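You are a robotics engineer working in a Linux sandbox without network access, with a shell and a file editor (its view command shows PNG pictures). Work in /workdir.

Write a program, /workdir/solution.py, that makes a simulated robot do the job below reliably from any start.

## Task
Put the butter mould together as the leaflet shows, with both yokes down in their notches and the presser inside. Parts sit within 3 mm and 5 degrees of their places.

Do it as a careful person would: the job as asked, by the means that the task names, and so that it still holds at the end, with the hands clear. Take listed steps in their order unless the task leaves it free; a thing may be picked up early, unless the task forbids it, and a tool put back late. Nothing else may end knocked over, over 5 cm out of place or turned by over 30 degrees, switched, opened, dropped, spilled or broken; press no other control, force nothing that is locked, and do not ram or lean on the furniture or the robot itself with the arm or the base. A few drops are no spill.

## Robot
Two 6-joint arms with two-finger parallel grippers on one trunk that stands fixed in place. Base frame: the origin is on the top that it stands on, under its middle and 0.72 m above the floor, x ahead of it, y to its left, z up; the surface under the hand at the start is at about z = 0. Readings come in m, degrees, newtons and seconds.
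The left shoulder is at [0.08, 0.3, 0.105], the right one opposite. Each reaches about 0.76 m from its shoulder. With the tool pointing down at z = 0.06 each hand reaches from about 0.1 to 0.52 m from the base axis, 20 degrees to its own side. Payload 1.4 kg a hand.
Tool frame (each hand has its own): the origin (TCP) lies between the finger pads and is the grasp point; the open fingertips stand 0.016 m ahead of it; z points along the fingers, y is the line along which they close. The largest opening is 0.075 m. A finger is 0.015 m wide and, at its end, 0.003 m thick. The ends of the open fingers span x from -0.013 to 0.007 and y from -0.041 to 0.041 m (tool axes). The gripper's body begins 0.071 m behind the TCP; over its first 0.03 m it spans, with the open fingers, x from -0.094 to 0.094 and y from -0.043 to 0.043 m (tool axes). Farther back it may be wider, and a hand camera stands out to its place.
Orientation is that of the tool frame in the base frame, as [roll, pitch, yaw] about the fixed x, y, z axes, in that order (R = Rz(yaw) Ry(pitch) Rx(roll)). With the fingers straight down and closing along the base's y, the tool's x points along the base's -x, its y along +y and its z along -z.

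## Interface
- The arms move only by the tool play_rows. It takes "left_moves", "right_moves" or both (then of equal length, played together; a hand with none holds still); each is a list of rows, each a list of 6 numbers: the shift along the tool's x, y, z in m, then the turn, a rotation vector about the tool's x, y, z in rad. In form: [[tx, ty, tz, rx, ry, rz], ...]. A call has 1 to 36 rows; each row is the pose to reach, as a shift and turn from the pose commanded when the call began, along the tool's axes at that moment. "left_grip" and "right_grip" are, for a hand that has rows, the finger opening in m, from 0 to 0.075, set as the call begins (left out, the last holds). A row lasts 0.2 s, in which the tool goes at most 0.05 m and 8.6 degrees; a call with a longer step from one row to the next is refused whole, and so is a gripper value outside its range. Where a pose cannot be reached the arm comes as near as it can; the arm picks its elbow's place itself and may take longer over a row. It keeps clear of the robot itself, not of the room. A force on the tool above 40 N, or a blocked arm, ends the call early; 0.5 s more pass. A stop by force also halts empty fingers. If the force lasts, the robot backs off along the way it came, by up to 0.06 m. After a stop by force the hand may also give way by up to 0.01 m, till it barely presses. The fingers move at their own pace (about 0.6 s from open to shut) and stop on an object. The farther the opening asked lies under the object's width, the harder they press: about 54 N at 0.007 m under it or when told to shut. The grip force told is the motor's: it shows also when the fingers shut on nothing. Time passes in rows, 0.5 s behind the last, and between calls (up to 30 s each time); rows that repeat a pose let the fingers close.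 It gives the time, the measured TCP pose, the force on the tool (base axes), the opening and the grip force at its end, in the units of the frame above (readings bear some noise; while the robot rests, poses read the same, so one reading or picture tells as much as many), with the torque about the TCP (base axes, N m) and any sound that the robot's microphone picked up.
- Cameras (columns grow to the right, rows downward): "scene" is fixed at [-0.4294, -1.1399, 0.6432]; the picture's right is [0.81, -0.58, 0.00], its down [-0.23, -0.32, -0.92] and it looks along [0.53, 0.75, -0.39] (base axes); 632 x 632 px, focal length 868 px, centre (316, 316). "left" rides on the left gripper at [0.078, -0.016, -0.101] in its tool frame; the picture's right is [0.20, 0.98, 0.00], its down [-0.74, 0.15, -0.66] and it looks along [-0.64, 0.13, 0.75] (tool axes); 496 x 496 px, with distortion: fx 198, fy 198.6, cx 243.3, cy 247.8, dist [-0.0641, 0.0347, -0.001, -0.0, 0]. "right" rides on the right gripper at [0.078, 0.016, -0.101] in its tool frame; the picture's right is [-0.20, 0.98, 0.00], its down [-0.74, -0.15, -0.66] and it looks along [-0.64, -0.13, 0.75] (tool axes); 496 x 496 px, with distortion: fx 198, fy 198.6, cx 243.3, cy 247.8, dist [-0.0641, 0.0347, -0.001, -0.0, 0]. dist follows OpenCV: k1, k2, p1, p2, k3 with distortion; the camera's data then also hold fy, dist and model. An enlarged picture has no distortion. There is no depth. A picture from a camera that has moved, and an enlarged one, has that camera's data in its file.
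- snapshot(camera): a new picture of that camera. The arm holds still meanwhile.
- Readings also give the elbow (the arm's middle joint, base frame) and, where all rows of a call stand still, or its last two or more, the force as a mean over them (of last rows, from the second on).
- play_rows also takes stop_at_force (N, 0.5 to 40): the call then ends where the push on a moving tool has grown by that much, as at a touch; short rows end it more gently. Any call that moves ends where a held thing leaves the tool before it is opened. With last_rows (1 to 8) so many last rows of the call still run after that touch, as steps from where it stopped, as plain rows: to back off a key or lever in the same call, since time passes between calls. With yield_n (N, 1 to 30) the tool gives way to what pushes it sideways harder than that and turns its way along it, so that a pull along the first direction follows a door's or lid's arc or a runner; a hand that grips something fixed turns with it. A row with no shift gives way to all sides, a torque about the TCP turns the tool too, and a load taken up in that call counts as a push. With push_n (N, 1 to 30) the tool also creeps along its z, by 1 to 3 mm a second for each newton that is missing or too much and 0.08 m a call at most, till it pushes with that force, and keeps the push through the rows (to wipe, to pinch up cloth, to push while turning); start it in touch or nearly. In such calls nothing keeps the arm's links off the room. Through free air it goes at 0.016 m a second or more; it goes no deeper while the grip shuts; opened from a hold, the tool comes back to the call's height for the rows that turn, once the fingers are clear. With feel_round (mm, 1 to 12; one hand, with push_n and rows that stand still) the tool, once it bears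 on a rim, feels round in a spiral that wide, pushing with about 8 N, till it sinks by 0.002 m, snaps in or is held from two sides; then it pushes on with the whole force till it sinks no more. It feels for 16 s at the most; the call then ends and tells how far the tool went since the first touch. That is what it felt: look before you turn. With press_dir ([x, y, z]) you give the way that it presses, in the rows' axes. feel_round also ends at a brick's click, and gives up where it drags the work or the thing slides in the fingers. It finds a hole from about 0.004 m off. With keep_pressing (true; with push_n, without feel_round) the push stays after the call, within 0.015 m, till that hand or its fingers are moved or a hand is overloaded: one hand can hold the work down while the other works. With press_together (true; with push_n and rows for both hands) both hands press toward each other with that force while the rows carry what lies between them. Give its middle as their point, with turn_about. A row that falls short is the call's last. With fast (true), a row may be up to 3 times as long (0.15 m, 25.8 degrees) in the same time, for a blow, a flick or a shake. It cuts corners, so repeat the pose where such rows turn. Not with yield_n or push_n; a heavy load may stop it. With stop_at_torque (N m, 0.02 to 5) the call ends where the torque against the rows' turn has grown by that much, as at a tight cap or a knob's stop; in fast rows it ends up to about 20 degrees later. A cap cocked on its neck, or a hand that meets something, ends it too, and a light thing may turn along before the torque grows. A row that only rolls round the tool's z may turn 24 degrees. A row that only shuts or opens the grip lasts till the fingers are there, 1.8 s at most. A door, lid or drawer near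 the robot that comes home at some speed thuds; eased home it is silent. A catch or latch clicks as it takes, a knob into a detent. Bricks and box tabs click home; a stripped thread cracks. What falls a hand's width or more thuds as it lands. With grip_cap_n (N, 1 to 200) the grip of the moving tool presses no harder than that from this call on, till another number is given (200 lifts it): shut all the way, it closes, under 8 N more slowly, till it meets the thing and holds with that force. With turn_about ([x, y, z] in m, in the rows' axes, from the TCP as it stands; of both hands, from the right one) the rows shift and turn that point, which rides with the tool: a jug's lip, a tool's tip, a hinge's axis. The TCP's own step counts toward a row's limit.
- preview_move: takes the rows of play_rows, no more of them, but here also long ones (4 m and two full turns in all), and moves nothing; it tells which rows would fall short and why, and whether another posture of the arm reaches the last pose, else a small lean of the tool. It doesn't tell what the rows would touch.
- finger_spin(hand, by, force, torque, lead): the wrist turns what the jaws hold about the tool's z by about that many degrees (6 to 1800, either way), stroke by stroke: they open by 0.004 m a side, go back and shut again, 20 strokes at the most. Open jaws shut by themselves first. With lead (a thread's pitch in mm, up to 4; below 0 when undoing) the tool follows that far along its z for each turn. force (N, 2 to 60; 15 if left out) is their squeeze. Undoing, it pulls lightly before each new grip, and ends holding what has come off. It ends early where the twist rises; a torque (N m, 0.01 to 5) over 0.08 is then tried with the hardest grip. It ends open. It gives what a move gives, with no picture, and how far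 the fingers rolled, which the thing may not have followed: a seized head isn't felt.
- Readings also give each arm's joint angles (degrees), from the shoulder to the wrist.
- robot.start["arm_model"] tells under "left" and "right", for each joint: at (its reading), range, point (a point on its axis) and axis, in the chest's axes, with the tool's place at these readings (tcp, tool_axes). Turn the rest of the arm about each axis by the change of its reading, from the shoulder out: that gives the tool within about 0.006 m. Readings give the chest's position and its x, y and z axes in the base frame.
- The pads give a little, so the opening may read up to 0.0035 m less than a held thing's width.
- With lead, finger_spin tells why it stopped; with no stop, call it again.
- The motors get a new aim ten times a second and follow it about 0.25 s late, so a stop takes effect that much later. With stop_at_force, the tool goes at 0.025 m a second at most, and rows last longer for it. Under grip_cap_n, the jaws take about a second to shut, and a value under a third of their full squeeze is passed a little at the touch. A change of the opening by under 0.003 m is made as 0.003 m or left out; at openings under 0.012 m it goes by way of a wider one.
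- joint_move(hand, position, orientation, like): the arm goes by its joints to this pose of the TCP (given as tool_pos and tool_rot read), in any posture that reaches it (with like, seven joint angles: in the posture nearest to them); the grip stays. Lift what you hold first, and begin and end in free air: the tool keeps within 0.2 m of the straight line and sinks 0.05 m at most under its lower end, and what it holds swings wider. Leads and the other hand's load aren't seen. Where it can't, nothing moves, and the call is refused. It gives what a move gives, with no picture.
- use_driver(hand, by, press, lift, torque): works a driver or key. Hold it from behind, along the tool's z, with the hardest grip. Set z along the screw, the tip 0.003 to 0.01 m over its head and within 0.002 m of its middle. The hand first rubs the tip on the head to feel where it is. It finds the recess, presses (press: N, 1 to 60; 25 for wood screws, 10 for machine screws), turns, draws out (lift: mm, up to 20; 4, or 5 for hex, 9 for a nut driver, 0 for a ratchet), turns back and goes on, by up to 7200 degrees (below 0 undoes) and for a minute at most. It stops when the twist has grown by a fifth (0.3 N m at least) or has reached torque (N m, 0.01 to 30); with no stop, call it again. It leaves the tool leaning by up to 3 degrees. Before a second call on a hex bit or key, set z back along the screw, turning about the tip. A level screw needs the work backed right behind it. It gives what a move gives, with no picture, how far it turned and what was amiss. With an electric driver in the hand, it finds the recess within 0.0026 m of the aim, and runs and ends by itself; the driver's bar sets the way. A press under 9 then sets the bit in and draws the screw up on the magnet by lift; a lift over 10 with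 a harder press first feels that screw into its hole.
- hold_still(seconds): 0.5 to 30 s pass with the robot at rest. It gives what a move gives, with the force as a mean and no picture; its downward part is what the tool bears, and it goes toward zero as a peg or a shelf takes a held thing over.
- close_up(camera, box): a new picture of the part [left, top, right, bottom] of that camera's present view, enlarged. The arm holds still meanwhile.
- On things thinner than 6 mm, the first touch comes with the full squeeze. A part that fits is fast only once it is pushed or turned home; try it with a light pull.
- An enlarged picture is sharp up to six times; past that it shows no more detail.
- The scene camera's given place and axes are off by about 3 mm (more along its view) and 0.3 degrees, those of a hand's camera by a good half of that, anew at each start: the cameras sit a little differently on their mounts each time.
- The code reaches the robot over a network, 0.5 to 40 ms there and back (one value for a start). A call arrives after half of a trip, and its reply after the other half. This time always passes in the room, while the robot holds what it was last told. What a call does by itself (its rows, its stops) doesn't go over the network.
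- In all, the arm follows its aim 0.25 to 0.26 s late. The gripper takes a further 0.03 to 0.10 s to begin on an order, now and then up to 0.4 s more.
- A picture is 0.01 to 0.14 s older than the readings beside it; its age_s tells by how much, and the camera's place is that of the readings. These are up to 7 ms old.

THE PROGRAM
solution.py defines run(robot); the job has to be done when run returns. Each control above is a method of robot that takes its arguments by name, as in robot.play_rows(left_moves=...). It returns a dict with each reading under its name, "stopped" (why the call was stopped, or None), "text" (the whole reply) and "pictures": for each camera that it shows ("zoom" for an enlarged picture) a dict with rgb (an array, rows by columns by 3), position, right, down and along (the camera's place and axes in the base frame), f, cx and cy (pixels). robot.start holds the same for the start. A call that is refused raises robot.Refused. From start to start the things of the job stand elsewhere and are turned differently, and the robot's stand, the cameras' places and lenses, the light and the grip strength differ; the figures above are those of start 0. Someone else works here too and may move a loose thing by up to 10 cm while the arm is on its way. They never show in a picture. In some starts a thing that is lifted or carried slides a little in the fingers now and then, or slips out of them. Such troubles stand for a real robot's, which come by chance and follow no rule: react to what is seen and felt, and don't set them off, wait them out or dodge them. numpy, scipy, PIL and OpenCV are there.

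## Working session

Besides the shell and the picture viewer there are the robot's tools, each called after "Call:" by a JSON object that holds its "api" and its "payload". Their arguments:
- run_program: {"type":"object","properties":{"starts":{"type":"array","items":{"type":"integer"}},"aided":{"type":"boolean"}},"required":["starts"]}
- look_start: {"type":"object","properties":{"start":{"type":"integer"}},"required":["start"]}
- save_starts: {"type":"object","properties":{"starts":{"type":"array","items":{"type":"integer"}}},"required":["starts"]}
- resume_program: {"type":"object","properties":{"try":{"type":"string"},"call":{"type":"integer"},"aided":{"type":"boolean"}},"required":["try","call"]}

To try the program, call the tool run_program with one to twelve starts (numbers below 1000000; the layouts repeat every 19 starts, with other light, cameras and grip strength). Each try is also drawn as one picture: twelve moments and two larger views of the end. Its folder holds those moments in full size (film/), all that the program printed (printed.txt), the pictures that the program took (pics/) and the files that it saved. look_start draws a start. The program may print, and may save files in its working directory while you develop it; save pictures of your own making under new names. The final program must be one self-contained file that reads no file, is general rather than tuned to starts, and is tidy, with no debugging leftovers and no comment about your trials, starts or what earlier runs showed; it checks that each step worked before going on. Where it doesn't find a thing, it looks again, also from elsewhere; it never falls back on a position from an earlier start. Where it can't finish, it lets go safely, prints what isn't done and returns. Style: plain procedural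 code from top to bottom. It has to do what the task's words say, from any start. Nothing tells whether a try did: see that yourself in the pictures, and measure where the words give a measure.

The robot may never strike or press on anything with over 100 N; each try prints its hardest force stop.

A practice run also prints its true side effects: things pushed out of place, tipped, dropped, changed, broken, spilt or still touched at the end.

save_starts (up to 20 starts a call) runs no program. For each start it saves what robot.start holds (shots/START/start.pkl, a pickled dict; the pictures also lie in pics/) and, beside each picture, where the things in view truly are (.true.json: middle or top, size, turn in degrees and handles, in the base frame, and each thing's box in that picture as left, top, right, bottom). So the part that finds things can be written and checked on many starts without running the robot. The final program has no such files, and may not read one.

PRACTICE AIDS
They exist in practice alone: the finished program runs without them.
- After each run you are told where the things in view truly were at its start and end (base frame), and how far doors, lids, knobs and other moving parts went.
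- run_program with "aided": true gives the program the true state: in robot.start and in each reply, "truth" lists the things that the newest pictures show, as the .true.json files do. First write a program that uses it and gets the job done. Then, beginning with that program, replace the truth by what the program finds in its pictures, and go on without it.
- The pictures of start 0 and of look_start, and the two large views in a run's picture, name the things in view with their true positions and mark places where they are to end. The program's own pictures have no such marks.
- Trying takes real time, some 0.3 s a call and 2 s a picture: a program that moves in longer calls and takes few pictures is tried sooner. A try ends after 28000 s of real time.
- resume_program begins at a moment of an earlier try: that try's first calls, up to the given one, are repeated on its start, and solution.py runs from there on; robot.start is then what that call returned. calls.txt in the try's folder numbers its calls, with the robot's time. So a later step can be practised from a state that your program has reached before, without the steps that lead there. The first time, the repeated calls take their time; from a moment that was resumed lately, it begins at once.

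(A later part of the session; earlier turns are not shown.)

```bash
cd /workdir; wc -l src/*.py dev/*.py; cat src/a_geom.py src/b_vision.py
```

```text
  243 src/a_geom.py
  485 src/b_vision.py
  158 src/c_motion.py
  277 src/d_plan.py
   60 src/e_job.py
  209 src/f_steps.py
   58 dev/arm_err.py
   94 dev/debug.py
   51 dev/dims.py
   10 dev/ed.py
   30 dev/kin0.py
   19 dev/lib.py
    9 dev/m.py
    9 dev/mont.py
    8 dev/overlay.py
   35 dev/reach.py
   21 dev/rect.py
   15 dev/t_find.py
   16 dev/t_leaf.py
    4 dev/t_plan.py
   11 dev/t_slack.py
   33 dev/tones.py
   76 dev/vis0.py
    6 dev/x_survey.py
 1937 total
"""Put the butter mould together: two sides, two ends, two yokes, the presser.

The parts are known shapes. Their edges are matched to the pictures, which
tells both where they are and how far the arms are from what they read. Each
part is then led into its place along a path on which the fit guides it.

Lengths are in metres and angles in radians, except that at() and the tables
of shapes and paths are in millimetres, and turn() and these tables in degrees.
"""
import copy
import itertools

import cv2
import numpy as np
from numpy.linalg import inv, norm
from scipy.ndimage import distance_transform_edt, gaussian_filter1d, maximum_filter1d
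from scipy.spatial.transform import Rotation

MM = 1e-3
DEG = np.pi / 180
HANDS = ("left", "right")


# ---------------------------------------------------------------- geometry

def at(x=0, y=0, z=0):
    pose = np.eye(4)
    pose[:3, 3] = x * MM, y * MM, z * MM
    return pose


def spin(axis, angle):
    """Poses turned about axis 0, 1 or 2, one for each angle."""
    angle = np.asarray(angle, float)
    pose = np.tile(np.eye(4), angle.shape + (1, 1))
    a, b = (axis + 1) % 3, (axis + 2) % 3
    pose[..., a, a] = pose[..., b, b] = np.cos(angle)
    pose[..., b, a] = np.sin(angle)
    pose[..., a, b] = -np.sin(angle)
    return pose


def turn(x=0, y=0, z=0):
    return spin(2, z * DEG) @ spin(1, y * DEG) @ spin(0, x * DEG)


def pose_of(twist):
    """The pose for a shift and a rotation vector."""
    pose = np.eye(4)
    pose[:3, :3] = Rotation.from_rotvec(twist[3:]).as_matrix()
    pose[:3, 3] = twist[:3]
    return pose


def twist_of(pose):
    return np.concatenate([pose[..., :3, 3], Rotation.from_matrix(pose[..., :3, :3]).as_rotvec()], -1)


def moved(pose, points):
    return points @ np.swapaxes(pose[..., :3, :3], -1, -2) + pose[..., None, :3, 3]


def corners(box):
    return np.array(list(itertools.product(*box)))


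def lattice(box, step):
    """Points on the faces of a box, no farther apart than step."""
    axes = [np.linspace(lo, hi, int(np.ceil((hi - lo) / step)) + 1) for lo, hi in box]
    points = corners(axes)
    return points[np.isclose(points[:, :, None], np.asarray(box)).any((1, 2))]


# -------------------------------------------------------------- kinematics

JOINT_LOW = np.array([-115, -45, 20, -87, -75, -117]) * DEG
JOINT_HIGH = np.array([115, 105, 155, 87, 75, 117]) * DEG


def arm_frames(arm, q):
    """Frames of the upper arm, the forearm, the wrist and the tool at joint angles q."""
    shoulder = arm["foot"] @ spin(2, q[..., 0]) @ at(20) @ spin(1, q[..., 1])
    forearm = shoulder @ at(z=264) @ spin(1, q[..., 2])
    wrist = forearm @ at(-60, 0, 245) @ spin(1, q[..., 3]) @ at(z=74)
    return shoulder, forearm, wrist, wrist @ spin(0, q[..., 4]) @ spin(2, q[..., 5]) @ at(44, 0, 166)


def tool_at(arm, q):
    return arm_frames(arm, q)[3]


def joints_for(arm, tool):
    """Joint angles for tool poses, elbow up; NaN where a pose is out of reach."""
    wrist = inv(arm["foot"]) @ tool @ at(-44, 0, -166)
    x, y, z = (wrist[..., i, 3] for i in range(3))
    swing = np.arctan2(y, x)
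    axes = spin(2, -swing) @ wrist
    pitch = np.arctan2(axes[..., 0, 2], axes[..., 2, 2]) % (2 * np.pi)
    out = np.hypot(x, y) - 0.020 - 0.074 * np.sin(pitch)
    up = z - 0.074 * np.cos(pitch)
    upper, fore = 0.264, np.hypot(0.245, 0.060)
    cosine = (out ** 2 + up ** 2 - upper ** 2 - fore ** 2) / (2 * upper * fore)
    bend = np.arccos(np.where(np.abs(cosine) < 1, cosine, np.nan))
    shoulder = np.arctan2(out, up) - np.arctan2(fore * np.sin(bend), upper + fore * np.cos(bend))
    elbow = bend + np.arctan2(0.060, 0.245)
    return np.stack([swing, shoulder, elbow, pitch - shoulder - elbow,
                     -np.arcsin(np.clip(axes[..., 1, 2], -1, 1)),
                     np.arctan2(axes[..., 1, 0], axes[..., 1, 1])], -1)


def jacobian(arm, q, point=np.eye(4)):
    """Twist of a frame fixed to the tool, in its own axes, for each joint's turn."""
    here = inv(tool_at(arm, q) @ point)
    return twist_of(here @ tool_at(arm, q + 1e-5 * np.eye(6)) @ point).T / 1e-5


# ------------------------------------------------------------------ shapes
# A part's frame has its origin in the middle of its underside, x along its
# length and z up. A tone is the log brightness of a face that looks up, that
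# of an upright face, and the log ratio of red to blue, all against the bench.

def span(middle, width):
    return [middle - width / 2, middle + width / 2]


def block(length, width, height):
    return [span(0, length), span(0, width), [0, height]]


def make_shape(tone, solid, cut=(), extra=()):
    """Boxes and edge samples of solid less cut; extra boxes only hide and obstruct."""
    solid, cut, extra = (np.reshape(b, (-1, 3, 2)) * MM for b in (solid, cut, extra))
    grid = [np.unique(np.concatenate([solid, cut])[:, axis]) for axis in range(3)]
    cells = np.stack(np.meshgrid(*[(g[1:] + g[:-1]) / 2 for g in grid], indexing="ij"), -1)[..., None, :]
    in_solid, in_cut = (((cells > b[..., 0]) & (cells < b[..., 1])).all(-1).any(-1) for b in (solid, cut))
    full = in_solid & ~in_cut

    boxes, covered = [], ~full
    for low in np.argwhere(full):
        if not covered[tuple(low)]:
            high = low + 1
            for axis, step in enumerate(np.eye(3, dtype=int)):
                while high[axis] < full.shape[axis] and full[tuple(map(slice, low, high + step))].all():
                    high += step
            covered[tuple(map(slice, low, high))] = True
            boxes.append([[g[a], g[b]] for g, a, b in zip(grid, low, high)])

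    points, along, outward, edge = [], [], [], []
    for a in range(3):
        b, c = (a + 1) % 3, (a + 2) % 3
        padded = np.pad(full, 1).transpose(a, b, c)
        for j, k in np.ndindex(len(grid[b]), len(grid[c])):
            start = 0
            for around, run in itertools.groupby(map(tuple, padded[:, j:j + 2, k:k + 2].reshape(-1, 4))):
                stop = start + len(list(run))
                if sum(around) % 2:
                    first, last = grid[a][start - 1], grid[a][stop - 1]
                    count = max(min(7, int((last - first) / MM)), int((last - first) / (4 * MM)))
                    away = np.array([0, *(np.array(around) @ [[1, 1], [1, -1], [-1, 1], [-1, -1]])])
                    edge += [len(edge)] * count
                    for place in np.linspace(first, last, count + 2)[1:-1]:
                        points.append(np.roll([place, grid[b][j], grid[c][k]], a))
                        along.append(np.eye(3)[a])
                        outward.append(np.roll(away, a))
                start = stop
    boxes = np.concatenate([boxes, extra])
    return {"tone": tone, "boxes": boxes, "points": np.array(points), "along": np.array(along),
            "outward": np.array(outward, float), "edge": np.array(edge), "hull": np.concatenate([solid, extra]),
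            "bounds": np.stack([boxes[..., 0].min(0), boxes[..., 1].max(0)], -1),
            "skin": np.vstack([lattice(box, 16 * MM) for box in np.concatenate([solid, extra])])}


BOTH = (1, -1)
SHAPES = {
    "base": make_shape((0.41, -0.10, 0.56), [block(204, 108, 22)],
                       [[span(0, 184.8), span(36 * s, 12.8), [12, 22]] for s in BOTH]
                       + [[span(60 * s, 10.8), span(0, 72), [12, 22]] for s in BOTH]),
    "side": make_shape((0.39, -0.08, 0.60), [block(184, 12, 75)],
                       [[span(60 * s, 11), [-6, -2], [0, 75]] for s in BOTH]
                       + [[span(78 * s, 15), span(0, 12), [67, 75]] for s in BOTH]),
    "end": make_shape((0.04, -0.39, 0.94), [block(66.8, 10, 75)]),
    "yoke": make_shape((-0.19, -0.70, 0.58), [block(109, 14, 38)], [block(85, 14, 22)]),
    "presser": make_shape((0.25, -0.09, 0.68), [block(108, 58, 14)],
                          extra=[block(20, 20, 70), [span(0, 26), span(0, 26), [68, 100]]]),
    "side rack": make_shape((-0.70, -0.80, 0.63), [block(212, 86, 18)]),
    "end rack": make_shape((-0.62, -0.80, 0.63), [block(95, 80, 18)]),
    "leaflet": make_shape((0.75, 0.75, 0.10), [[span(0, 420), [0, 305], [0, 2]]]),
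}
THINGS = ("base", "side rack", "end rack", "leaflet", "presser",
          "side 1", "side 2", "end 1", "end 2", "yoke 1", "yoke 2")
IN_RACK = {"side rack": {"side 1": at(0, 28, 8), "side 2": at(0, -28, 8)},
           "end rack": {"end 1": at(0, 26, 8), "end 2": at(0, -26, 8)}}
LEAFLET_LEAN = turn(x=60, z=-90)

# The places of the parts in the base's frame, in the leaflet's order. The
# sides' housings look inward.
SEATS = {
    "side": [turn(z=a) @ at(0, 36, 12) for a in (0, 180)],
    "end": [turn(z=a) @ at(0, 60, 12) for a in (90, 270)],
    "yoke": [turn(z=a) @ at(0, 78, 57) for a in (90, 270)],
    "presser": [at(z=22)],
}
# Turns that leave a part looking the same.
SAME = {"side": [turn()], "end": [turn(), turn(z=180)], "yoke": [turn(), turn(z=180)],
        "presser": [turn(), turn(z=180)]}


def kind_of(name):
    return name.rstrip(" 12")


def shape_of(name):
    return SHAPES[kind_of(name)]


# One finger in the tool's frame, from its inner face outward.
FINGER = np.array([[x, y, z] for x, thick, z in [(7, 4, 17), (-9, 4, 17), (20, 17, -55), (22, 17, -72),
                                                 (-44, 12, -42), (-70, 17, -68)]
                   for y in (0, thick)]) * MM

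# The arm as balls (x, y, z, radius) in the frames that arm_frames() gives.
FINGER_BALLS = np.array([[x, radius, z, radius] for z, back, front, radius in
                         [(14, -7, 5, 2), (4, -13, 6, 2.6), (-6, -18, 7, 3.3), (-18, -25, 9, 4.2),
                          (-30, -32, 10, 5), (-44, -40, 12, 6), (-58, -53, 14, 7)]
                         for x in np.linspace(back, front, int((front - back) / 14) + 2)]) * MM
LINK_BALLS = [np.array(balls) * MM for balls in (
    [[0, 0, z, 45] for z in (120, 155, 190, 225, 264)],
    [[-40, 0, 0, 50]] + [[-60, 0, z, 40] for z in (35, 70, 105, 140, 175, 210, 245)],
    [[0, 0, -35, 42], [0, 0, 0, 40], [-35, 0, 0, 40], [-65, 0, 0, 40]],
    [[x, y, -78, 14] for x in np.linspace(-82, 6, 5) for y in np.linspace(-43, 43, 5)]
    + [[-44, 0, z, 34] for z in (-105, -135)] + [[0, 0, -128, 16], [25, 0, -124, 16], [52, 0, -120, 18], [85, 0, -110, 30]])]


def fingers(opening):
    return [(FINGER + [0, opening / 2, 0]) * [1, s, 1] for s in BOTH]


def arm_balls(arm, q, opening):
    """Middles, at joint angles q, and radii of the balls that cover the arm."""
    jaws = [(FINGER_BALLS + [0, opening / 2, 0, 0]) * [1, s, 1, 1] for s in BOTH]
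    links = LINK_BALLS[:3] + [np.vstack(LINK_BALLS[3:] + jaws)]
    middles = [moved(frame, balls[:, :3]) for frame, balls in zip(arm_frames(arm, q), links)]
    return np.concatenate(middles, -2), np.vstack(links)[:, 3]


# ------------------------------------------------------------------ belief
# The belief holds the poses of the things, for each camera the offsets of its
# arm's joints and a further slack of its pose, and one covariance over all of
# these. A thing that is on a hand or on the base has its pose in that frame.

CAMERAS = HANDS + ("scene",)
SLOT = {key: np.arange(6) + 6 * i for i, key in enumerate(
    [(camera, part) for camera in CAMERAS for part in ("offset", "slack")] + list(THINGS))}


def spread(x, y, z, about_x, about_y, about_z, frame=np.eye(4)):
    """Covariance of a twist with these deviations along and about the axes of a frame."""
    deviations = np.array([x * MM, y * MM, z * MM, about_x * DEG, about_y * DEG, about_z * DEG])
    axes = np.kron(np.eye(2), frame[:3, :3])
    axes[:3, 3:] = np.cross(frame[:3, 3], frame[:3, :3].T).T
    return axes @ np.diag(deviations ** 2) @ axes.T


def lying_spread(pose, shift, yaw):
    """Covariance, in its own axes, of a thing that may shift and turn on the bench."""
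    level = np.eye(4)
    level[:3, :3] = pose[:3, :3].T
    return spread(shift, shift, 0.02 * shift, 0.02 * yaw, 0.02 * yaw, yaw, level)


SLACK = spread(2, 2, 2, 0.35, 0.35, 0.35)


def new_belief(arms):
    belief = {"pose": {}, "on": {}, "cov": np.eye(6 * len(SLOT)) * 1e-10,
              "offset": {camera: np.zeros(6) for camera in CAMERAS},
              "slack": {camera: np.zeros(6) for camera in CAMERAS}}
    for hand, arm in arms.items():
        to_joints = inv(jacobian(arm, arm["q"]))
        widen(belief, (hand, "offset"),
              to_joints @ spread(5, 5, 5, 2.2, 2.2, 2.5) @ to_joints.T + np.eye(6) * (0.3 * DEG) ** 2)
        widen(belief, (hand, "slack"), SLACK)
    widen(belief, ("scene", "slack"), spread(3, 3, 5, 0.3, 0.3, 0.3))
    return belief


def widen(belief, key, cov):
    belief["cov"][np.ix_(SLOT[key], SLOT[key])] += cov


def fade(belief, key, kept, cov):
    """Keep only this share of what is known of an unknown; the rest has this covariance."""
    belief["cov"][SLOT[key]] *= kept
    belief["cov"][:, SLOT[key]] *= kept
    widen(belief, key, (1 - kept ** 2) * cov)


def put(belief, name, pose, cov, on=None):
    belief["pose"][name] = pose
    belief["on"][name] = on
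    fade(belief, name, 0, cov)


def corrected(belief, change):
    belief = copy.deepcopy(belief)
    for camera, part in itertools.product(CAMERAS, ("offset", "slack")):
        belief[part][camera] += change[SLOT[camera, part]]
    for name, pose in belief["pose"].items():
        belief["pose"][name] = pose @ pose_of(change[SLOT[name]])
    return belief


def standing(belief):
    """The poses in the robot's frame of the things that no hand holds."""
    return {name: belief["pose"]["base"] @ pose if belief["on"][name] else pose
            for name, pose in belief["pose"].items() if belief["on"][name] not in HANDS}


def true_tool(belief, arm, q):
    return tool_at(arm, q + belief["offset"][arm["hand"]]) @ pose_of(belief["slack"][arm["hand"]])


def motor_joints(belief, arm, tool):
    """What the joints have to read for the tool to be truly at these poses."""
    return joints_for(arm, tool @ inv(pose_of(belief["slack"][arm["hand"]]))) - belief["offset"][arm["hand"]]


# ---------------------------------------------------------------- pictures

def camera_pose(picture):
    pose = np.eye(4)
    pose[:3, :3] = Rotation.from_matrix(np.transpose([picture[k] for k in ("right", "down", "along")])).as_matrix()
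    pose[:3, 3] = picture["position"]
    return pose


def as_tones(logs):
    return np.stack([logs.mean(-1), logs[..., 0] - logs[..., 2]], -1)


def make_view(camera, picture, arms):
    """A picture with its camera, its tones against the bench, and what the robot leaves open of it."""
< truncated lines 369-472 >
....25
        index = index[strong]
        edges["name"] += [name] * len(index)
        edges["index"] += list(index)
        edges["step"] += list(step[strong])
        edges["axis"] += list(shape["along"][index].argmax(1))
        edges["fellows"] += list(np.bincount(shape["edge"][index])[shape["edge"][index]])
    return {key: np.array(values) for key, values in edges.items()}


def edge_geometry(view, pose, shape, index):
    """Pixels and normals of edge samples, and how a shift of the sample moves it along the normal."""
    points = moved(pose, shape["points"][index])
    pixels = project(view, points)
    along = project(view, points + MM * shape["along"][index] @ pose[:3, :3].T) - pixels
    normals = along[:, ::-1] * [1, -1] / (norm(along, axis=1, keepdims=True) + 1e-9)
    depth = np.maximum(points[:, 2:], 0.01)
    return pixels, normals, np.c_[normals, -(normals * points[:, :2] / depth).sum(1)] * view["f"] / depth


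def linearise(belief, view, edges):
    """Pixels and normals of the edges, and their motion along the normals with each unknown."""
    poses, _ = in_camera(belief, view)
    count, camera = len(edges["name"]), view["camera"]
    carrier = inv(view["arms"][camera]["mount"]) if camera in HANDS else np.eye(4)
    pixels, normals, slope = np.zeros((count, 2)), np.zeros((count, 2)), np.zeros((count, 6 * len(SLOT)))
    for name in np.unique(edges["name"]):
        rows = np.flatnonzero(edges["name"] == name)
        shape, pose, index = shape_of(name), poses[name], edges["index"][rows]
        pixels[rows], normals[rows], pull = edge_geometry(view, pose, shape, index)
        movers = [(name, pose, 1), ((camera, "slack"), carrier, -1)]
        on = belief["on"][name]
        if on:
            movers.append(((on, "slack") if on in HANDS else on, pose @ inv(belief["pose"][name]), 1))
        for key, frame, sign in movers:
            along = sign * pull @ frame[:3, :3]
            lever = moved(inv(frame) @ pose, shape["points"][index])
            slope[np.ix_(rows, SLOT[key])] += np.c_[along, np.cross(lever, along)]
    for hand, arm in view["arms"].items():
        slope[:, SLOT[hand, "offset"]] = slope[:, SLOT[hand, "slack"]] @ jacobian(arm, arm["q"])
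    return pixels, normals, slope


def profiles(view, pixels, normals, steps, reach):
    """Along each normal, every half pixel within reach: the gradient in the expected direction."""
    offsets = np.arange(-2 * reach - 1, 2 * reach + 2) / 2
    line = pixels[:, None] + offsets[:, None] * normals[:, None]
    colours = 0
    for aside in (-1.2, 0, 1.2):
        spots = (line + aside * (normals[:, ::-1] * [1, -1])[:, None]).astype(np.float32)
        colours += cv2.remap(view["colours"], spots, None, cv2.INTER_CUBIC, borderMode=cv2.BORDER_REPLICATE)
    # A logarithm would shift an edge toward its dark side, so short profiles are only scaled.
    tones = as_tones(np.log(colours.clip(1)) if reach > 5 else colours / colours.mean(1, keepdims=True))
    direction = steps * [0.7, 1]
    direction /= norm(direction, axis=1, keepdims=True)
    return ((tones[:, 2:] - tones[:, :-2]) * direction[:, None]).sum(2) * lookup(view["open"], line[:, 1:-1])


def ridges(gradient):
    return (gradient > 0.02) & (gradient >= maximum_filter1d(gradient, 5, axis=1))


def rough_change(belief, view, edges, rows, unknowns, rng):
    """Search some unknowns, within their covariance, for the change that best lays these edges on the picture's."""
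    change = np.zeros(6 * len(SLOT))
    if len(rows) < 10:
        return change
    rows = rng.permutation(rows)[:350]
    pixels, normals, slope = (a[rows] for a in linearise(belief, view, edges))
    root = np.linalg.cholesky(belief["cov"][np.ix_(unknowns, unknowns)] + 1e-12 * np.eye(len(unknowns)))
    slope = slope[:, unknowns] @ root
    doubt = np.percentile(norm(slope, axis=1), 80)
    if doubt < 0.8:
        return change
    reach = int(min(4 * doubt + 4, 70))
    gradient = profiles(view, pixels, normals, edges["step"][rows], reach)
    marks = ridges(gradient) * (gradient / 0.07).clip(0, 1)
    marks[:, [0, -1]] = 0
    tries = rng.normal(size=(2500, len(unknowns))) * 1.2
    tries[0] = 0
    for scatter in (0.45, 0.28, 0.17, 0.1, 0.06, 0.04):
        blur = 2 * max(0.7, 0.8 * scatter * doubt)
        worth = (gaussian_filter1d(marks, blur, axis=1) * blur * 2.5).clip(0, 1).astype(np.float32)
        bins = (2 * (tries @ slope.T + reach) + 0.5).clip(0, 4 * reach).astype(int)
        score = worth[np.arange(len(rows)), bins].mean(1) - 0.004 * (tries ** 2).sum(1)
        best = tries[np.argsort(-score)[:30]]
        tries = np.vstack([best, np.zeros(len(unknowns)),
                           np.repeat(best, 25, 0) + scatter * rng.normal(size=(750, len(unknowns)))])
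    change[unknowns] = root @ best[0]
    return change


def nearest_ridges(view, pixels, normals, steps, reach):
    """How far along its normal each edge lies in the picture, and how clearly it shows."""
    gradient = profiles(view, pixels, normals, steps, reach + 1)
    offsets = np.arange(-2 * reach - 2, 2 * reach + 3) / 2
    worth = ridges(gradient) * gradient.clip(0, 0.15) * np.exp(-(offsets / reach) ** 2)
    peak = worth[:, 1:-1].argmax(1) + 1
    before, top, after = (gradient[np.arange(len(peak)), peak + i] for i in (-1, 0, 1))
    fine = (0.25 * (before - after) / np.minimum(before - 2 * top + after, -1e-6)).clip(-0.5, 0.5)
    return offsets[peak] + fine, (top / 0.06).clip(0, 1) * (worth[:, 1:-1].max(1) > 0)


def share_found(found, axes):
    """The share of a thing's edges that were found; less if those of one direction are mostly missing."""
    by_axis = [found[axes == axis].mean() + 0.3 for axis in range(3) if (axes == axis).sum() >= 20]
    return min([found.sum() / max(len(found), 1)] + by_axis)


def match(prior, view, names, rng):
    """The belief after matching these things to the view, and for each: edges in view, and the share found."""
    nothing = copy.deepcopy(prior), {name: (0, 0.0) for name in names}
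    edges = visible_edges(prior, view, names)
    if len(edges["name"]) < 10:
        return nothing
    rows = np.flatnonzero([prior["on"][name] not in HANDS for name in edges["name"]])
    change = rough_change(prior, view, edges, rows, np.r_[SLOT[view["camera"], "offset"], SLOT[view["camera"], "slack"]], rng)
    edges = visible_edges(corrected(prior, change), view, names)
    for name in sorted(names):
        rows = np.flatnonzero([name in (other, prior["on"][other]) for other in edges["name"]])
        on = prior["on"][name]
        unknowns = np.r_[SLOT[name], SLOT[on, "slack"]] if on in HANDS and on != view["camera"] else SLOT[name]
        change += rough_change(corrected(prior, change), view, edges, rows, unknowns, rng)

    stiffness = inv(prior["cov"])
    for step, reach in enumerate((4, 3, 3, 2, 2, 2, 2)):
        belief = corrected(prior, change)
        if step in (0, 3):
            edges = visible_edges(belief, view, names)
            if len(edges["name"]) < 10:
                return nothing
        pixels, normals, slope = linearise(belief, view, edges)
        offset, clear = nearest_ridges(view, pixels, normals, edges["step"], reach)
        # The samples of one edge share most of their error, and the leaflet's print passes for its edge.
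        weight = clear / (1 + (3.5 * offset / reach) ** 2) / (0.4 + 0.1 * edges["fellows"])
        weight[edges["name"] == "leaflet"] *= 0.04
        total = stiffness + slope.T @ (slope * weight[:, None])
        change += np.linalg.solve(total, slope.T @ (weight * offset) - stiffness @ change)
    belief = corrected(prior, change)
    belief["cov"] = (inv(total) + inv(total).T) / 2
    found = (np.abs(offset) < 1) & (clear > 0.5)
    own = {name: edges["name"] == name for name in names}
    return belief, {name: (rows.sum(), share_found(found[rows], edges["axis"][rows])) for name, rows in own.items()}


def group_of(belief, name):
    """The things that go together under this name, with their poses in its frame."""
    return {name: np.eye(4), **{other: pose for other, pose in belief["pose"].items() if belief["on"][other] == name}}


def tally(seen, names):
    """How many edge samples of these things are in view, and the share of them found."""
    count = sum(seen[name][0] for name in names)
    return count, sum(seen[name][0] * seen[name][1] for name in names) / max(count, 1)


def loosened(belief, names):
    """The belief with room for these things to have been pushed, or to have slid in the fingers."""
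    belief = copy.deepcopy(belief)
    for name in names:
        pose, on = belief["pose"][name], belief["on"][name]
        if on in HANDS:
            widen(belief, name, spread(5, 0.5, 5, 1.5, 7, 1.5, inv(pose)))
        else:
            widen(belief, name, spread(2, 2, 4, 2, 2, 1) if on else lying_spread(pose, 10, 6))
    return belief


def update(state, view):
    """Take a view into the belief, and note in it which things it confirms and which it contradicts."""
    prior = state["belief"]
    names = [name for name in prior["pose"] if name != "leaflet" or not state["surveyed"]]

    def below(share):
        counts = {name: tally(seen, group_of(prior, name)) for name in names}
        return [name for name, (count, found) in counts.items() if count > 15 and found < share]

    belief, seen = match(prior, view, names, state["rng"])
    doubtful = [name for name in below(0.72) if "rack" not in name and name != "leaflet"]
    if doubtful:
        loose = loosened(prior, doubtful)
        other, again = match(loose, view, names, state["rng"])
        if tally(again, doubtful)[1] > max(tally(seen, doubtful)[1] + 0.12, 0.65):
            prior, belief, seen = loose, other, again
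    astray = {member for name in below(0.5) for member in group_of(prior, name)}
    if astray:
        belief, again = match(prior, view, [name for name in names if name not in astray], state["rng"])
        seen.update(again)
    state["belief"] = belief
    view["seen"] = seen
    view["confirms"] = {name for name in names if name not in astray and seen[name][0] >= 25}
    view["denies"] = {name for name in astray if seen[name][0] >= 40}


# ------------------------------------------------------------------ search

def outline_pairs(group, rest, face, margin):
    """Points just inside and just outside the faces of a resting group that look this way, and their tones."""
    inner, outer, tones = [], [], []
    for member, pose in group.items():
        shape, pose = shape_of(member), rest @ pose
        points, outward = moved(pose, shape["points"]), shape["outward"] @ pose[:3, :3].T
        rim = (points @ face > (points @ face).max() - 3 * MM) & (outward @ face > 0.5)
        for along in shape["along"].T:
            index = np.flatnonzero(rim & (along > 0))
            index = index[np.linspace(0, len(index) - 1, min(len(index), 14)).astype(int)]
            flat = (outward[index] - face) * margin
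            inner += list(points[index] - flat)
            outer += list(points[index] + flat)
            tones += [shape["tone"][::2]] * len(index)
    return np.array(inner), np.array(outer), np.array(tones)


def explained(belief, view, but=()):
    """The pixels that known things cover."""
    mask = np.zeros(view["open"].shape, np.uint8)
    for name, pose in in_camera(belief, view)[0].items():
        if name not in but:
            for box in shape_of(name)["boxes"]:
                paint(mask, view, moved(pose, corners(box)))
    return mask > 0


def likely_poses(belief, view, group, rest):
    """The poses on the bench at which the view best shows the outline of a resting group of things."""
    world = from_world(belief, view)
    free = view["open"] & ~explained(belief, view, group)
    layers = np.dstack([cv2.GaussianBlur(view["tones"], (0, 0), 0.8), free]).astype(np.float32)
    if "leaflet" in group:
        inner, outer, tones = outline_pairs(group, rest, rest[:3, 2], 9 * MM)
        spots, yaws = corners([np.arange(0.36, 0.7, 0.01), np.arange(-0.7, 0.7, 0.01), [0]]), np.arange(-36, 37, 3)
    else:
        inner, outer, tones = outline_pairs(group, rest, np.eye(3)[2], 3.5 * MM)
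        spots, yaws = corners([np.arange(0.04, 0.66, 0.005), np.arange(-0.8, 0.8, 0.005), [0]]), np.arange(-88, 89, 4)
        middle = lookup(layers, project(view, moved(world, spots + [0, 0, inner[:, 2].min()])))
        spots = spots[(middle[:, 1] > 0.25) & (middle[:, 2] > 0)][:30000]
    if len(spots) == 0:
        return []
    origins = moved(world, spots).astype(np.float32)[:, None]
    score = np.zeros((len(yaws), len(spots)))
    for i, yaw in enumerate(yaws):
        axes = (world @ turn(z=yaw))[:3, :3].T
        a, b = (cv2.remap(layers, project(view, origins + points @ axes).astype(np.float32), None, cv2.INTER_NEAREST)
                for points in (inner, outer))
        suits = (np.abs(a[..., 0] - tones[:, 0]) < 0.55) & (np.abs(a[..., 1] - tones[:, 1]) < 0.35) & (a[..., 2] > 0)
        score[i] = (suits * ((a - b)[..., :2].max(2) / 0.2).clip(0, 1)).mean(1)
    poses = []
    while len(poses) < 4 and score.max() > 0.3:
        i, j = np.unravel_index(score.argmax(), score.shape)
        poses.append(at(*spots[j] / MM) @ turn(z=yaws[i]) @ rest)
        score[np.ix_(np.abs((yaws - yaws[i] + 90) % 180 - 90) < 20, norm(spots - spots[j], axis=1) < 0.018)] = 0
    return poses


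def tone_share(belief, view, name):
    """The share of a thing's visible surface that has about its tone in the view."""
    poses, up = in_camera(belief, view)
    shape = shape_of(name)
    inside = np.random.default_rng(0).uniform(*shape["bounds"].T, size=(400, 3))
    rays = moved(poses[name], inside)
    reach, tone = cast(poses, up, rays)
    mine = np.isfinite(reach) & (cast({name: poses[name]}, up, rays)[0] <= reach) & lookup(view["open"], project(view, rays))
    error = np.abs(lookup(view["tones"], project(view, rays[mine])) - tone[mine])
    return (error < [0.6, 0.35]).all(1).sum() / max(mine.sum(), 1)


def search(state, view, name, rest):
    """Seek a thing that rests like this all over a view, and take it into the belief if it is there."""
    best, best_share = None, 0.55 if name == "leaflet" else 0.68
    group = {**group_of(state["belief"], name), **IN_RACK.get(name, {})}
    for pose in likely_poses(state["belief"], view, group, rest):
        trial = copy.deepcopy(state["belief"])
        for member, local in group.items():
            if trial["on"].get(member) != "base":
                put(trial, member, pose @ local, lying_spread(pose @ local, 10, 3))
        trial, seen = match(trial, view, list(group), state["rng"])
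        count, share = tally(seen, group)
        expected = sum(len(shape_of(member)["points"]) for member in group)
        if share > best_share and count > 0.2 * expected and tone_share(trial, view, name) > 0.65:
            best, best_share = trial, share
    if best:
        state["belief"] = best
    return best is not None
```

```bash
cd /workdir; cat src/c_motion.py src/e_job.py src/f_steps.py
```

```text
# ------------------------------------------------------------------ motion
# An arm's "q" is what its joints read and its "aim" what they are told. A
# joint only moves once its aim leads it by its friction's worth.

FRICTION = np.array([0.38, 1.4, 0.85, 0.62, 0.75, 0.6]) * DEG
STIFFNESS = np.array([80, 80, 80, 10, 10, 10])
OPEN = 0.075


def tool_reading(reply, hand):
    return at(*np.divide(reply[hand + "_tool_pos"], MM)) @ turn(*reply[hand + "_tool_rot"])


def take_readings(arm, reply):
    arm["q"] = joints_for(arm, tool_reading(reply, arm["hand"]))
    arm["width"] = reply[arm["hand"] + "_grip_width"]


def new_arm(start, hand):
    foot = np.array(start["arm_model"][hand]["point"][0]) * [1, 1, 0] + start["chest position"]
    arm = {"hand": hand, "foot": at(*foot / MM), "load": None,
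           "lag": {1: FRICTION.copy(), -1: FRICTION.copy()},
           "mount": inv(tool_reading(start, hand)) @ camera_pose(start["pictures"][hand])}
    take_readings(arm, start)
    arm["pictured"] = arm["q"]
    return arm


def anchor(state, arm):
    """Aim the arm at the pose that it has, so that its aim is known."""
    arm["aim"] = arm["q"].clip(JOINT_LOW, JOINT_HIGH)
    tool = tool_at(arm, arm["aim"])
    angles = Rotation.from_matrix(tool[:3, :3]).as_euler("xyz", degrees=True)
    take_readings(arm, state["robot"].joint_move(hand=arm["hand"], position=tool[:3, 3].tolist(),
                                                 orientation=angles.tolist()))


def stepped(arm, path, pace):
    """A path of joint angles after its first, in steps no longer than this share of a row's limit."""
    steps = []
    for a, b in zip(path[:-1], path[1:]):
        tools = tool_at(arm, np.linspace(a, b, 9))
        twists = 8 * twist_of(inv(tools[:-1]) @ tools[1:])
        rows = max(norm(twists[:, :3], axis=1).max() / 0.047, norm(twists[:, 3:], axis=1).max() / (8 * DEG))
        steps += list(np.linspace(a, b, int(rows / pace) + 2)[1:])
    return np.array(steps)


def play(state, arm, aims, opening=None):
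    """Send the aim through these joint angles, a row each. False if the arm was stopped."""
    hand = arm["hand"]
    aims = stepped(arm, [arm["aim"], *np.clip(aims, JOINT_LOW, JOINT_HIGH)], 1)
    grip = {} if opening is None else {hand + "_grip": float(opening)}
    for first in range(0, len(aims), 36):
        part = aims[first:first + 36]
        rows = twist_of(inv(tool_at(arm, arm["aim"])) @ tool_at(arm, part))
        reply = state["robot"].play_rows(**{hand + "_moves": rows.tolist()}, **grip)
        arm["aim"] = part[-1]
        take_readings(arm, reply)
        if reply["stopped"] or "short" in reply["text"]:
            anchor(state, arm)
        if reply["stopped"]:
            return False
    return True


def leading(arm, path):
    """The aims that take the joints along a path in spite of their friction."""
    way = (np.diff([arm["q"], *path], axis=0) / (0.04 * DEG)).clip(-1, 1)
    return path + way * np.where(way > 0, arm["lag"][1], arm["lag"][-1])


def glide(state, arm, path, pace, opening=None):
    """Move through free air along a path of joint angles, and learn how far the joints trail their aim."""
    path = stepped(arm, [arm["q"], *path], pace)
    aims = leading(arm, path)
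    if not play(state, arm, [*aims, aims[-1]], opening):
        return False
    stretch = path[-1] - path[max(len(path) - 4, 0)]
    for way, lag in arm["lag"].items():
        moving = (way * stretch > 1.2 * DEG) & (way * (aims[-1] - path[-1]) > 0)
        lag += 0.3 * moving * ((way * (arm["aim"] - arm["q"])).clip(0, 2.2 * FRICTION) - lag)
    return True


def settle(state, arm, tool, point, tolerance):
    """Bring the tool to a pose by small moves of the joints that are worth it.

    The tolerance holds for a frame that is fixed to the tool. Gives the error that is left there, in tolerances.
    """
    tolerance = np.array(tolerance) * ([MM] * 3 + [DEG] * 3)
    for moves_left in range(4, -1, -1):
        error = twist_of(inv(true_tool(state["belief"], arm, arm["q"]) @ point) @ tool @ point) / tolerance
        if np.abs(error).max() < 1 or not moves_left:
            break
        slope = jacobian(arm, arm["q"], point) / tolerance[:, None]
        scatter = (norm(slope, axis=0) * 0.22 * FRICTION) ** 2
        room = JOINT_LOW - arm["q"], JOINT_HIGH - arm["q"]
        options = []
        for moving in itertools.product((0, 1), repeat=6):
            change = (np.linalg.lstsq(slope * moving, error, rcond=None)[0] * moving).clip(*room)
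            options.append((norm(slope @ change - error) ** 2 + scatter @ moving, tuple(change)))
        change = np.array(min(options)[1])
        if not change.any():
            break
        aim = leading(arm, [arm["q"] + change])[0]
        play(state, arm, [*np.linspace(arm["aim"], aim, 4)[1:], aim])
    return np.abs(error).max()


def set_fingers(state, arm, opening):
    play(state, arm, [arm["aim"]] * 4, opening)


def relax(state, arm):
    """Take the strain off what the hand holds or touches."""
    play(state, arm, np.linspace(arm["aim"], arm["q"], 4)[1:])


def pressing(arm, q, point):
    """How far the joints have to be led for each newton that a point fixed to the tool presses down."""
    return -(tool_at(arm, q) @ point)[2, :3] @ jacobian(arm, q, point)[:3] / STIFFNESS


def frame_around(state, camera, spot):
    """The part of a camera's picture that shows the surroundings of a spot, or else all of it."""
    lens, arm = state["lenses"][camera], state["arms"].get(camera)
    size = np.array(lens["rgb"].shape[1::-1])
    if spot is not None:
        pose = true_tool(state["belief"], arm, arm["q"]) @ arm["mount"] if arm else camera_pose(lens)
        x, y, depth = moved(inv(pose), spot[None])[0]
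        half = min(0.16 * lens["f"] / max(depth, 0.01), size.min() / 2)
        middle = (np.array([x, y]) * lens["f"] / max(depth, 0.01) + [lens["cx"], lens["cy"]]).clip(half, size - half)
        return [int(v) for v in (*middle - half, *middle + half)]
    return [0, 0, int(size[0]), int(size[1])]


def look(state, camera, spot=None):
    """Take a picture into the belief, allowing for what may have changed since the last one."""
    belief = state["belief"]
    picture = state["robot"].close_up(camera=camera, box=frame_around(state, camera, spot))["pictures"]["zoom"]
    for hand, arm in state["arms"].items():
        kept = np.exp(-0.005 - norm(arm["q"] - arm["pictured"]) / (60 * DEG))
        belief["slack"][hand] *= kept
        fade(belief, (hand, "slack"), kept, SLACK)
        arm["pictured"] = arm["q"]
    for name, pose in belief["pose"].items():
        if belief["on"][name] in HANDS:
            widen(belief, name, spread(0.4, 0.15, 0.4, 0.2, 0.4, 0.2, inv(pose)))
        elif belief["on"][name]:
            widen(belief, name, spread(0.1, 0.1, 0.1, 0.3, 0.05, 0.05))
        elif "rack" not in name:
            widen(belief, name, lying_spread(pose, 0.3, 0.2))
    view = make_view(camera, picture, state["arms"])
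    update(state, view)
    return view


# ------------------------------------------------------------------ survey

SOUGHT = ("base", "side rack", "end rack", "leaflet", "presser", "yoke 1", "yoke 2")


def raised_joints(arm, outward):
    """The hand high above the bench, swung out to its own side by this many degrees."""
    return np.array([outward * np.sign(arm["foot"][1, 3]), -5, 92, 82, 0, 0]) * DEG


def park(state, arm):
    travel(state, arm, raised_joints(arm, 70))


def travel(state, arm, goal, opening=None):
    path = route(state, arm, goal, max(arm["width"], opening or 0))
    return path is not None and glide(state, arm, path, 0.55 if arm["load"] else 0.8, opening)


def forget(belief, name):
    for member in [*group_of(belief, name), *IN_RACK.get(name, {})]:
        del belief["pose"][member], belief["on"][member]


def survey(state):
    """Look over the bench from the scene camera and from both hands. True once every thing has been seen from a hand."""
    for arm in state["arms"].values():
        anchor(state, arm)
        glide(state, arm, [raised_joints(arm, 0), raised_joints(arm, 70)], 0.8)
    confirmed = set()
    stations = [("scene", 0)] + [(hand, outward) for hand in HANDS for outward in (-50, -15, 25)]
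    stations += [(hand, outward) for hand in HANDS for outward in (-70, -32, 5, 50)]
    for count, (camera, outward) in enumerate(stations):
        if count >= 7 and confirmed >= set(SOUGHT):
            break
        for hand, arm in state["arms"].items():
            if hand != camera and norm(arm["q"] - raised_joints(arm, 70)) > 10 * DEG:
                glide(state, arm, [raised_joints(arm, 70)], 0.8)
        if camera in HANDS:
            glide(state, state["arms"][camera], [raised_joints(state["arms"][camera], outward)], 0.8)
        view = look(state, camera)
        confirmed |= view["confirms"] if camera in HANDS else set()
        for name in SOUGHT:
            if name in view["denies"] - confirmed:
                forget(state["belief"], name)
        for name in SOUGHT:
            if name not in state["belief"]["pose"]:
                search(state, view, name, LEAFLET_LEAN if name == "leaflet" else np.eye(4))
        if camera in HANDS:
            note_bench(state, view)
    state["surveyed"] = True
    return confirmed >= set(SOUGHT)


def new_state(robot):
    arms = {hand: new_arm(robot.start, hand) for hand in HANDS}
    return {"robot": robot, "arms": arms, "belief": new_belief(arms), "rng": np.random.default_rng(0),
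            "lenses": robot.start["pictures"], "bare": False, "covered": False, "surveyed": False}


# -------------------------------------------------------------------- steps

def joints_at(state, arm, tool):
    return motor_joints(state["belief"], arm, tool)


def held_pose(state, arm):
    """Where the part in the hand is, in the robot's frame."""
    return true_tool(state["belief"], arm, arm["q"]) @ state["belief"]["pose"][arm["load"]]


def slide(state, arm, tools, pace=0.15):
    """Move slowly through these poses of the tool."""
    path = joints_at(state, arm, np.array(tools))
    return np.isfinite(path).all() and glide(state, arm, path, pace)


def rise(state, arm, height):
    tool = true_tool(state["belief"], arm, arm["q"])
    path = joints_at(state, arm, np.array([at(z=height * share) for share in (0.2, 0.4, 0.7, 1)]) @ tool)
    glide(state, arm, path[np.isfinite(path).all(1)].clip(JOINT_LOW, JOINT_HIGH), 0.2)


def make_room(state, arm):
    """Park the other arm."""
    for other in state["arms"].values():
        if other is not arm and norm(other["q"] - raised_joints(other, 70)) > 10 * DEG:
            park(state, other)


def pick(state, arm, name, hold):
    """Take a part in this grasp and lift it."""
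    kind = kind_of(name)
    thickness, opening, height = GRIPS[kind]

    def tools():
        return approach(kind, state["belief"]["pose"][name]) @ hold

    make_room(state, arm)
    if not travel(state, arm, joints_at(state, arm, tools()[0]), opening * MM):
        return False
    if name not in look(state, arm["hand"])["confirms"]:
        return False
    upright = inv(hold) @ at(*hold[:3, 3] / MM)
    settle(state, arm, tools()[0], upright, (2, 2, 6, 1, 2, 1))
    slide(state, arm, tools()[1:])
    look(state, arm["hand"])
    settle(state, arm, tools()[-1], upright, (2, 0.8, 1.5, 0.7, 1.5, 0.7))
    relax(state, arm)
    set_fingers(state, arm, 0)
    if abs(arm["width"] / MM - thickness + 1) > 4:
        set_fingers(state, arm, opening * MM)
        rise(state, arm, height)
        return False
    belief = state["belief"]
    pose = inv(true_tool(belief, arm, arm["q"])) @ belief["pose"][name]
    put(belief, name, pose, spread(1.2, 1.5, 1.2, 1.2, 0.8, 1.2, inv(pose)), arm["hand"])
    arm["load"] = name
    rise(state, arm, 40)
    return name in look(state, arm["hand"])["confirms"]


def let_go(state, arm, seat=None):
    """Open the hand on a part that stands on the bench or in this place on the base, and rise clear of it."""
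    name, belief = arm["load"], state["belief"]
    _, opening, height = GRIPS[kind_of(name)]
    relax(state, arm)
    if seat is None:
        put(belief, name, levelled(held_pose(state, arm), 0), lying_spread(np.eye(4), 3, 3))
    else:
        put(belief, name, seat, spread(0.5, 0.5, 1.5, 1.2, 1, 0.4), "base")
    arm["load"] = None
    set_fingers(state, arm, opening * MM)
    rise(state, arm, height)


def stand_down(state, arm, spot):
    """Stand the part in the hand upright on the bench."""
    name = arm["load"]

    def tools():
        return approach(kind_of(name), spot) @ inv(state["belief"]["pose"][name])

    if not travel(state, arm, joints_at(state, arm, tools()[1])):
        return False
    look(state, arm["hand"])
    slide(state, arm, [tools()[2], at(z=8) @ tools()[3]])
    settle(state, arm, at(z=8) @ tools()[3], state["belief"]["pose"][name], (5, 5, 4, 0.7, 0.7, 4))
    slide(state, arm, [at(z=-6) @ tools()[3]], 0.07)
    let_go(state, arm)
    return name in look(state, arm["hand"])["confirms"]


def seat_error(pose, seat):
    """How far a part in the base's frame is from a place: mm at its middle, and degrees."""
    middle = at(z=30)
    error = twist_of(inv(seat @ middle) @ pose @ middle)
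    return error[:3] / MM, error[3:] / DEG


def lead_along(state, arm, poses, forces):
    """Lead the part in the hand through these poses in the robot's frame, pressing it down with these forces."""
    held = state["belief"]["pose"][arm["load"]]
    path = joints_at(state, arm, poses @ inv(held))
    if not np.isfinite(path).all():
        return False
    return play(state, arm, leading(arm, path + [force * pressing(arm, q, held) for q, force in zip(path, forces)]))


def levelled(pose, z):
    """A pose stood upright at this height."""
    return at(*pose[:2, 3] / MM, z / MM) @ spin(2, np.arctan2(pose[1, 0], pose[0, 0]))


def press_home(state, arm, floor):
    """Lower the part in the hand straight down from where it is, and rock it gently at the bottom."""
    for _ in range(6):
        top = held_pose(state, arm)[2, 3]
        if top < floor + 8 * MM:
            break
        heights = np.linspace(top, max(top - 20 * MM, floor + 3 * MM), 7)[1:]
        lead_along(state, arm, np.array([levelled(held_pose(state, arm), z) for z in heights]), np.linspace(0, 1, 6))
        if held_pose(state, arm)[2, 3] > top - 2 * MM:
            break
    pose = held_pose(state, arm)
    rocking = [turn(1.5 * np.sin(a), 1.5 * np.sin(a + 1.6) * (0 < a < 6)) for a in np.linspace(0, 2 * np.pi, 9)]
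    lead_along(state, arm, levelled(pose, max(floor, pose[2, 3] - 8 * MM)) @ rocking, np.linspace(3, 8, 9))


def fit(state, arm, seat, same, mirror):
    """Lead the part in the hand along its way into its place. True if it is then down in it."""
    name = arm["load"]
    kind = kind_of(name)
    hover = way_of(kind, mirror)[0][0]
    point = same @ at(*np.multiply(WAYS[kind][0], (*mirror, 1)))

    def hovering():
        return state["belief"]["pose"]["base"] @ seat @ hover @ same @ inv(state["belief"]["pose"][name])

    if not travel(state, arm, joints_at(state, arm, hovering())):
        return False
    look(state, arm["hand"])
    look(state, "scene", held_pose(state, arm)[:3, 3])
    for _ in range(3):
        before = arm["q"]
        error = settle(state, arm, hovering(), state["belief"]["pose"][name] @ point, (1.5, 1, 3, 1, 0.7, 0.4))
        if norm(arm["q"] - before) < 1.5 * DEG:
            break
        look(state, arm["hand"])
    if error > 3:
        return False
    poses, forces = way_of(kind, mirror, True)
    lead_along(state, arm, state["belief"]["pose"]["base"] @ seat @ poses @ same, forces)
    press_home(state, arm, seat[2, 3])
    relax(state, arm)
    belief = state["belief"]
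    widen(belief, "base", lying_spread(belief["pose"]["base"], 5, 3))
    widen(belief, name, spread(1, 0.2, 1, 0.5, 2, 0.5, inv(belief["pose"][name])))
    look(state, arm["hand"])
    look(state, "scene", held_pose(state, arm)[:3, 3])
    shift, lean = seat_error(inv(state["belief"]["pose"]["base"]) @ held_pose(state, arm), seat @ same)
    print(name, "fit", shift, lean)
    return norm(shift[:2]) < 4 and abs(shift[2]) < 3 and abs(lean[1]) < 2.5


def place(state, names):
    """Put one of these parts into its place. Gives its name, or None."""
    choice = choose_grasp(state, names)
    if not choice:
        return None
    name, arm, hold = choice
    print("take", name, arm["hand"], hold[:3, 3] / MM, hold[:3, 2])
    if not pick(state, arm, name, hold):
        return None
    for attempt in range(4):
        hold = inv(state["belief"]["pose"][name])[None]
        choices, costs = fitting_costs(state, arm, name, hold, 1 * DEG)
        if not np.isfinite(costs.min()):
            break
        seat, same, mirror = choices[costs.argmin()]
        if fit(state, arm, seat, same, mirror):
            let_go(state, arm, seat @ same)
            look(state, arm["hand"])
            look(state, "scene", state["belief"]["pose"]["base"][:3, 3])
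            print(name, "is at", *seat_error(state["belief"]["pose"][name], seat @ same))
            return name
        relax(state, arm)
        rise(state, arm, max(WAYS[kind_of(name)][2][0][2] - (held_pose(state, arm)[2, 3] - seat[2, 3]) / MM, 0) + 5)
    cost, _, spot = best_spot(state, arm, name, inv(state["belief"]["pose"][name])[None], [0], onward_costs(state, name))
    print("stand", name, cost, spot[:2, 3] / MM)
    stand_down(state, arm, spot)
    return name


def run(robot):
    state = new_state(robot)
    survey(state)
    for kind in SEATS:
        for attempt in range(6):
            names = [name for name in THINGS if kind_of(name) == kind and state["belief"]["on"][name] != "base"]
            if not names:
                break
            if not place(state, names):
                print("failed")
                return
    for arm in state["arms"].values():
        park(state, arm)
```

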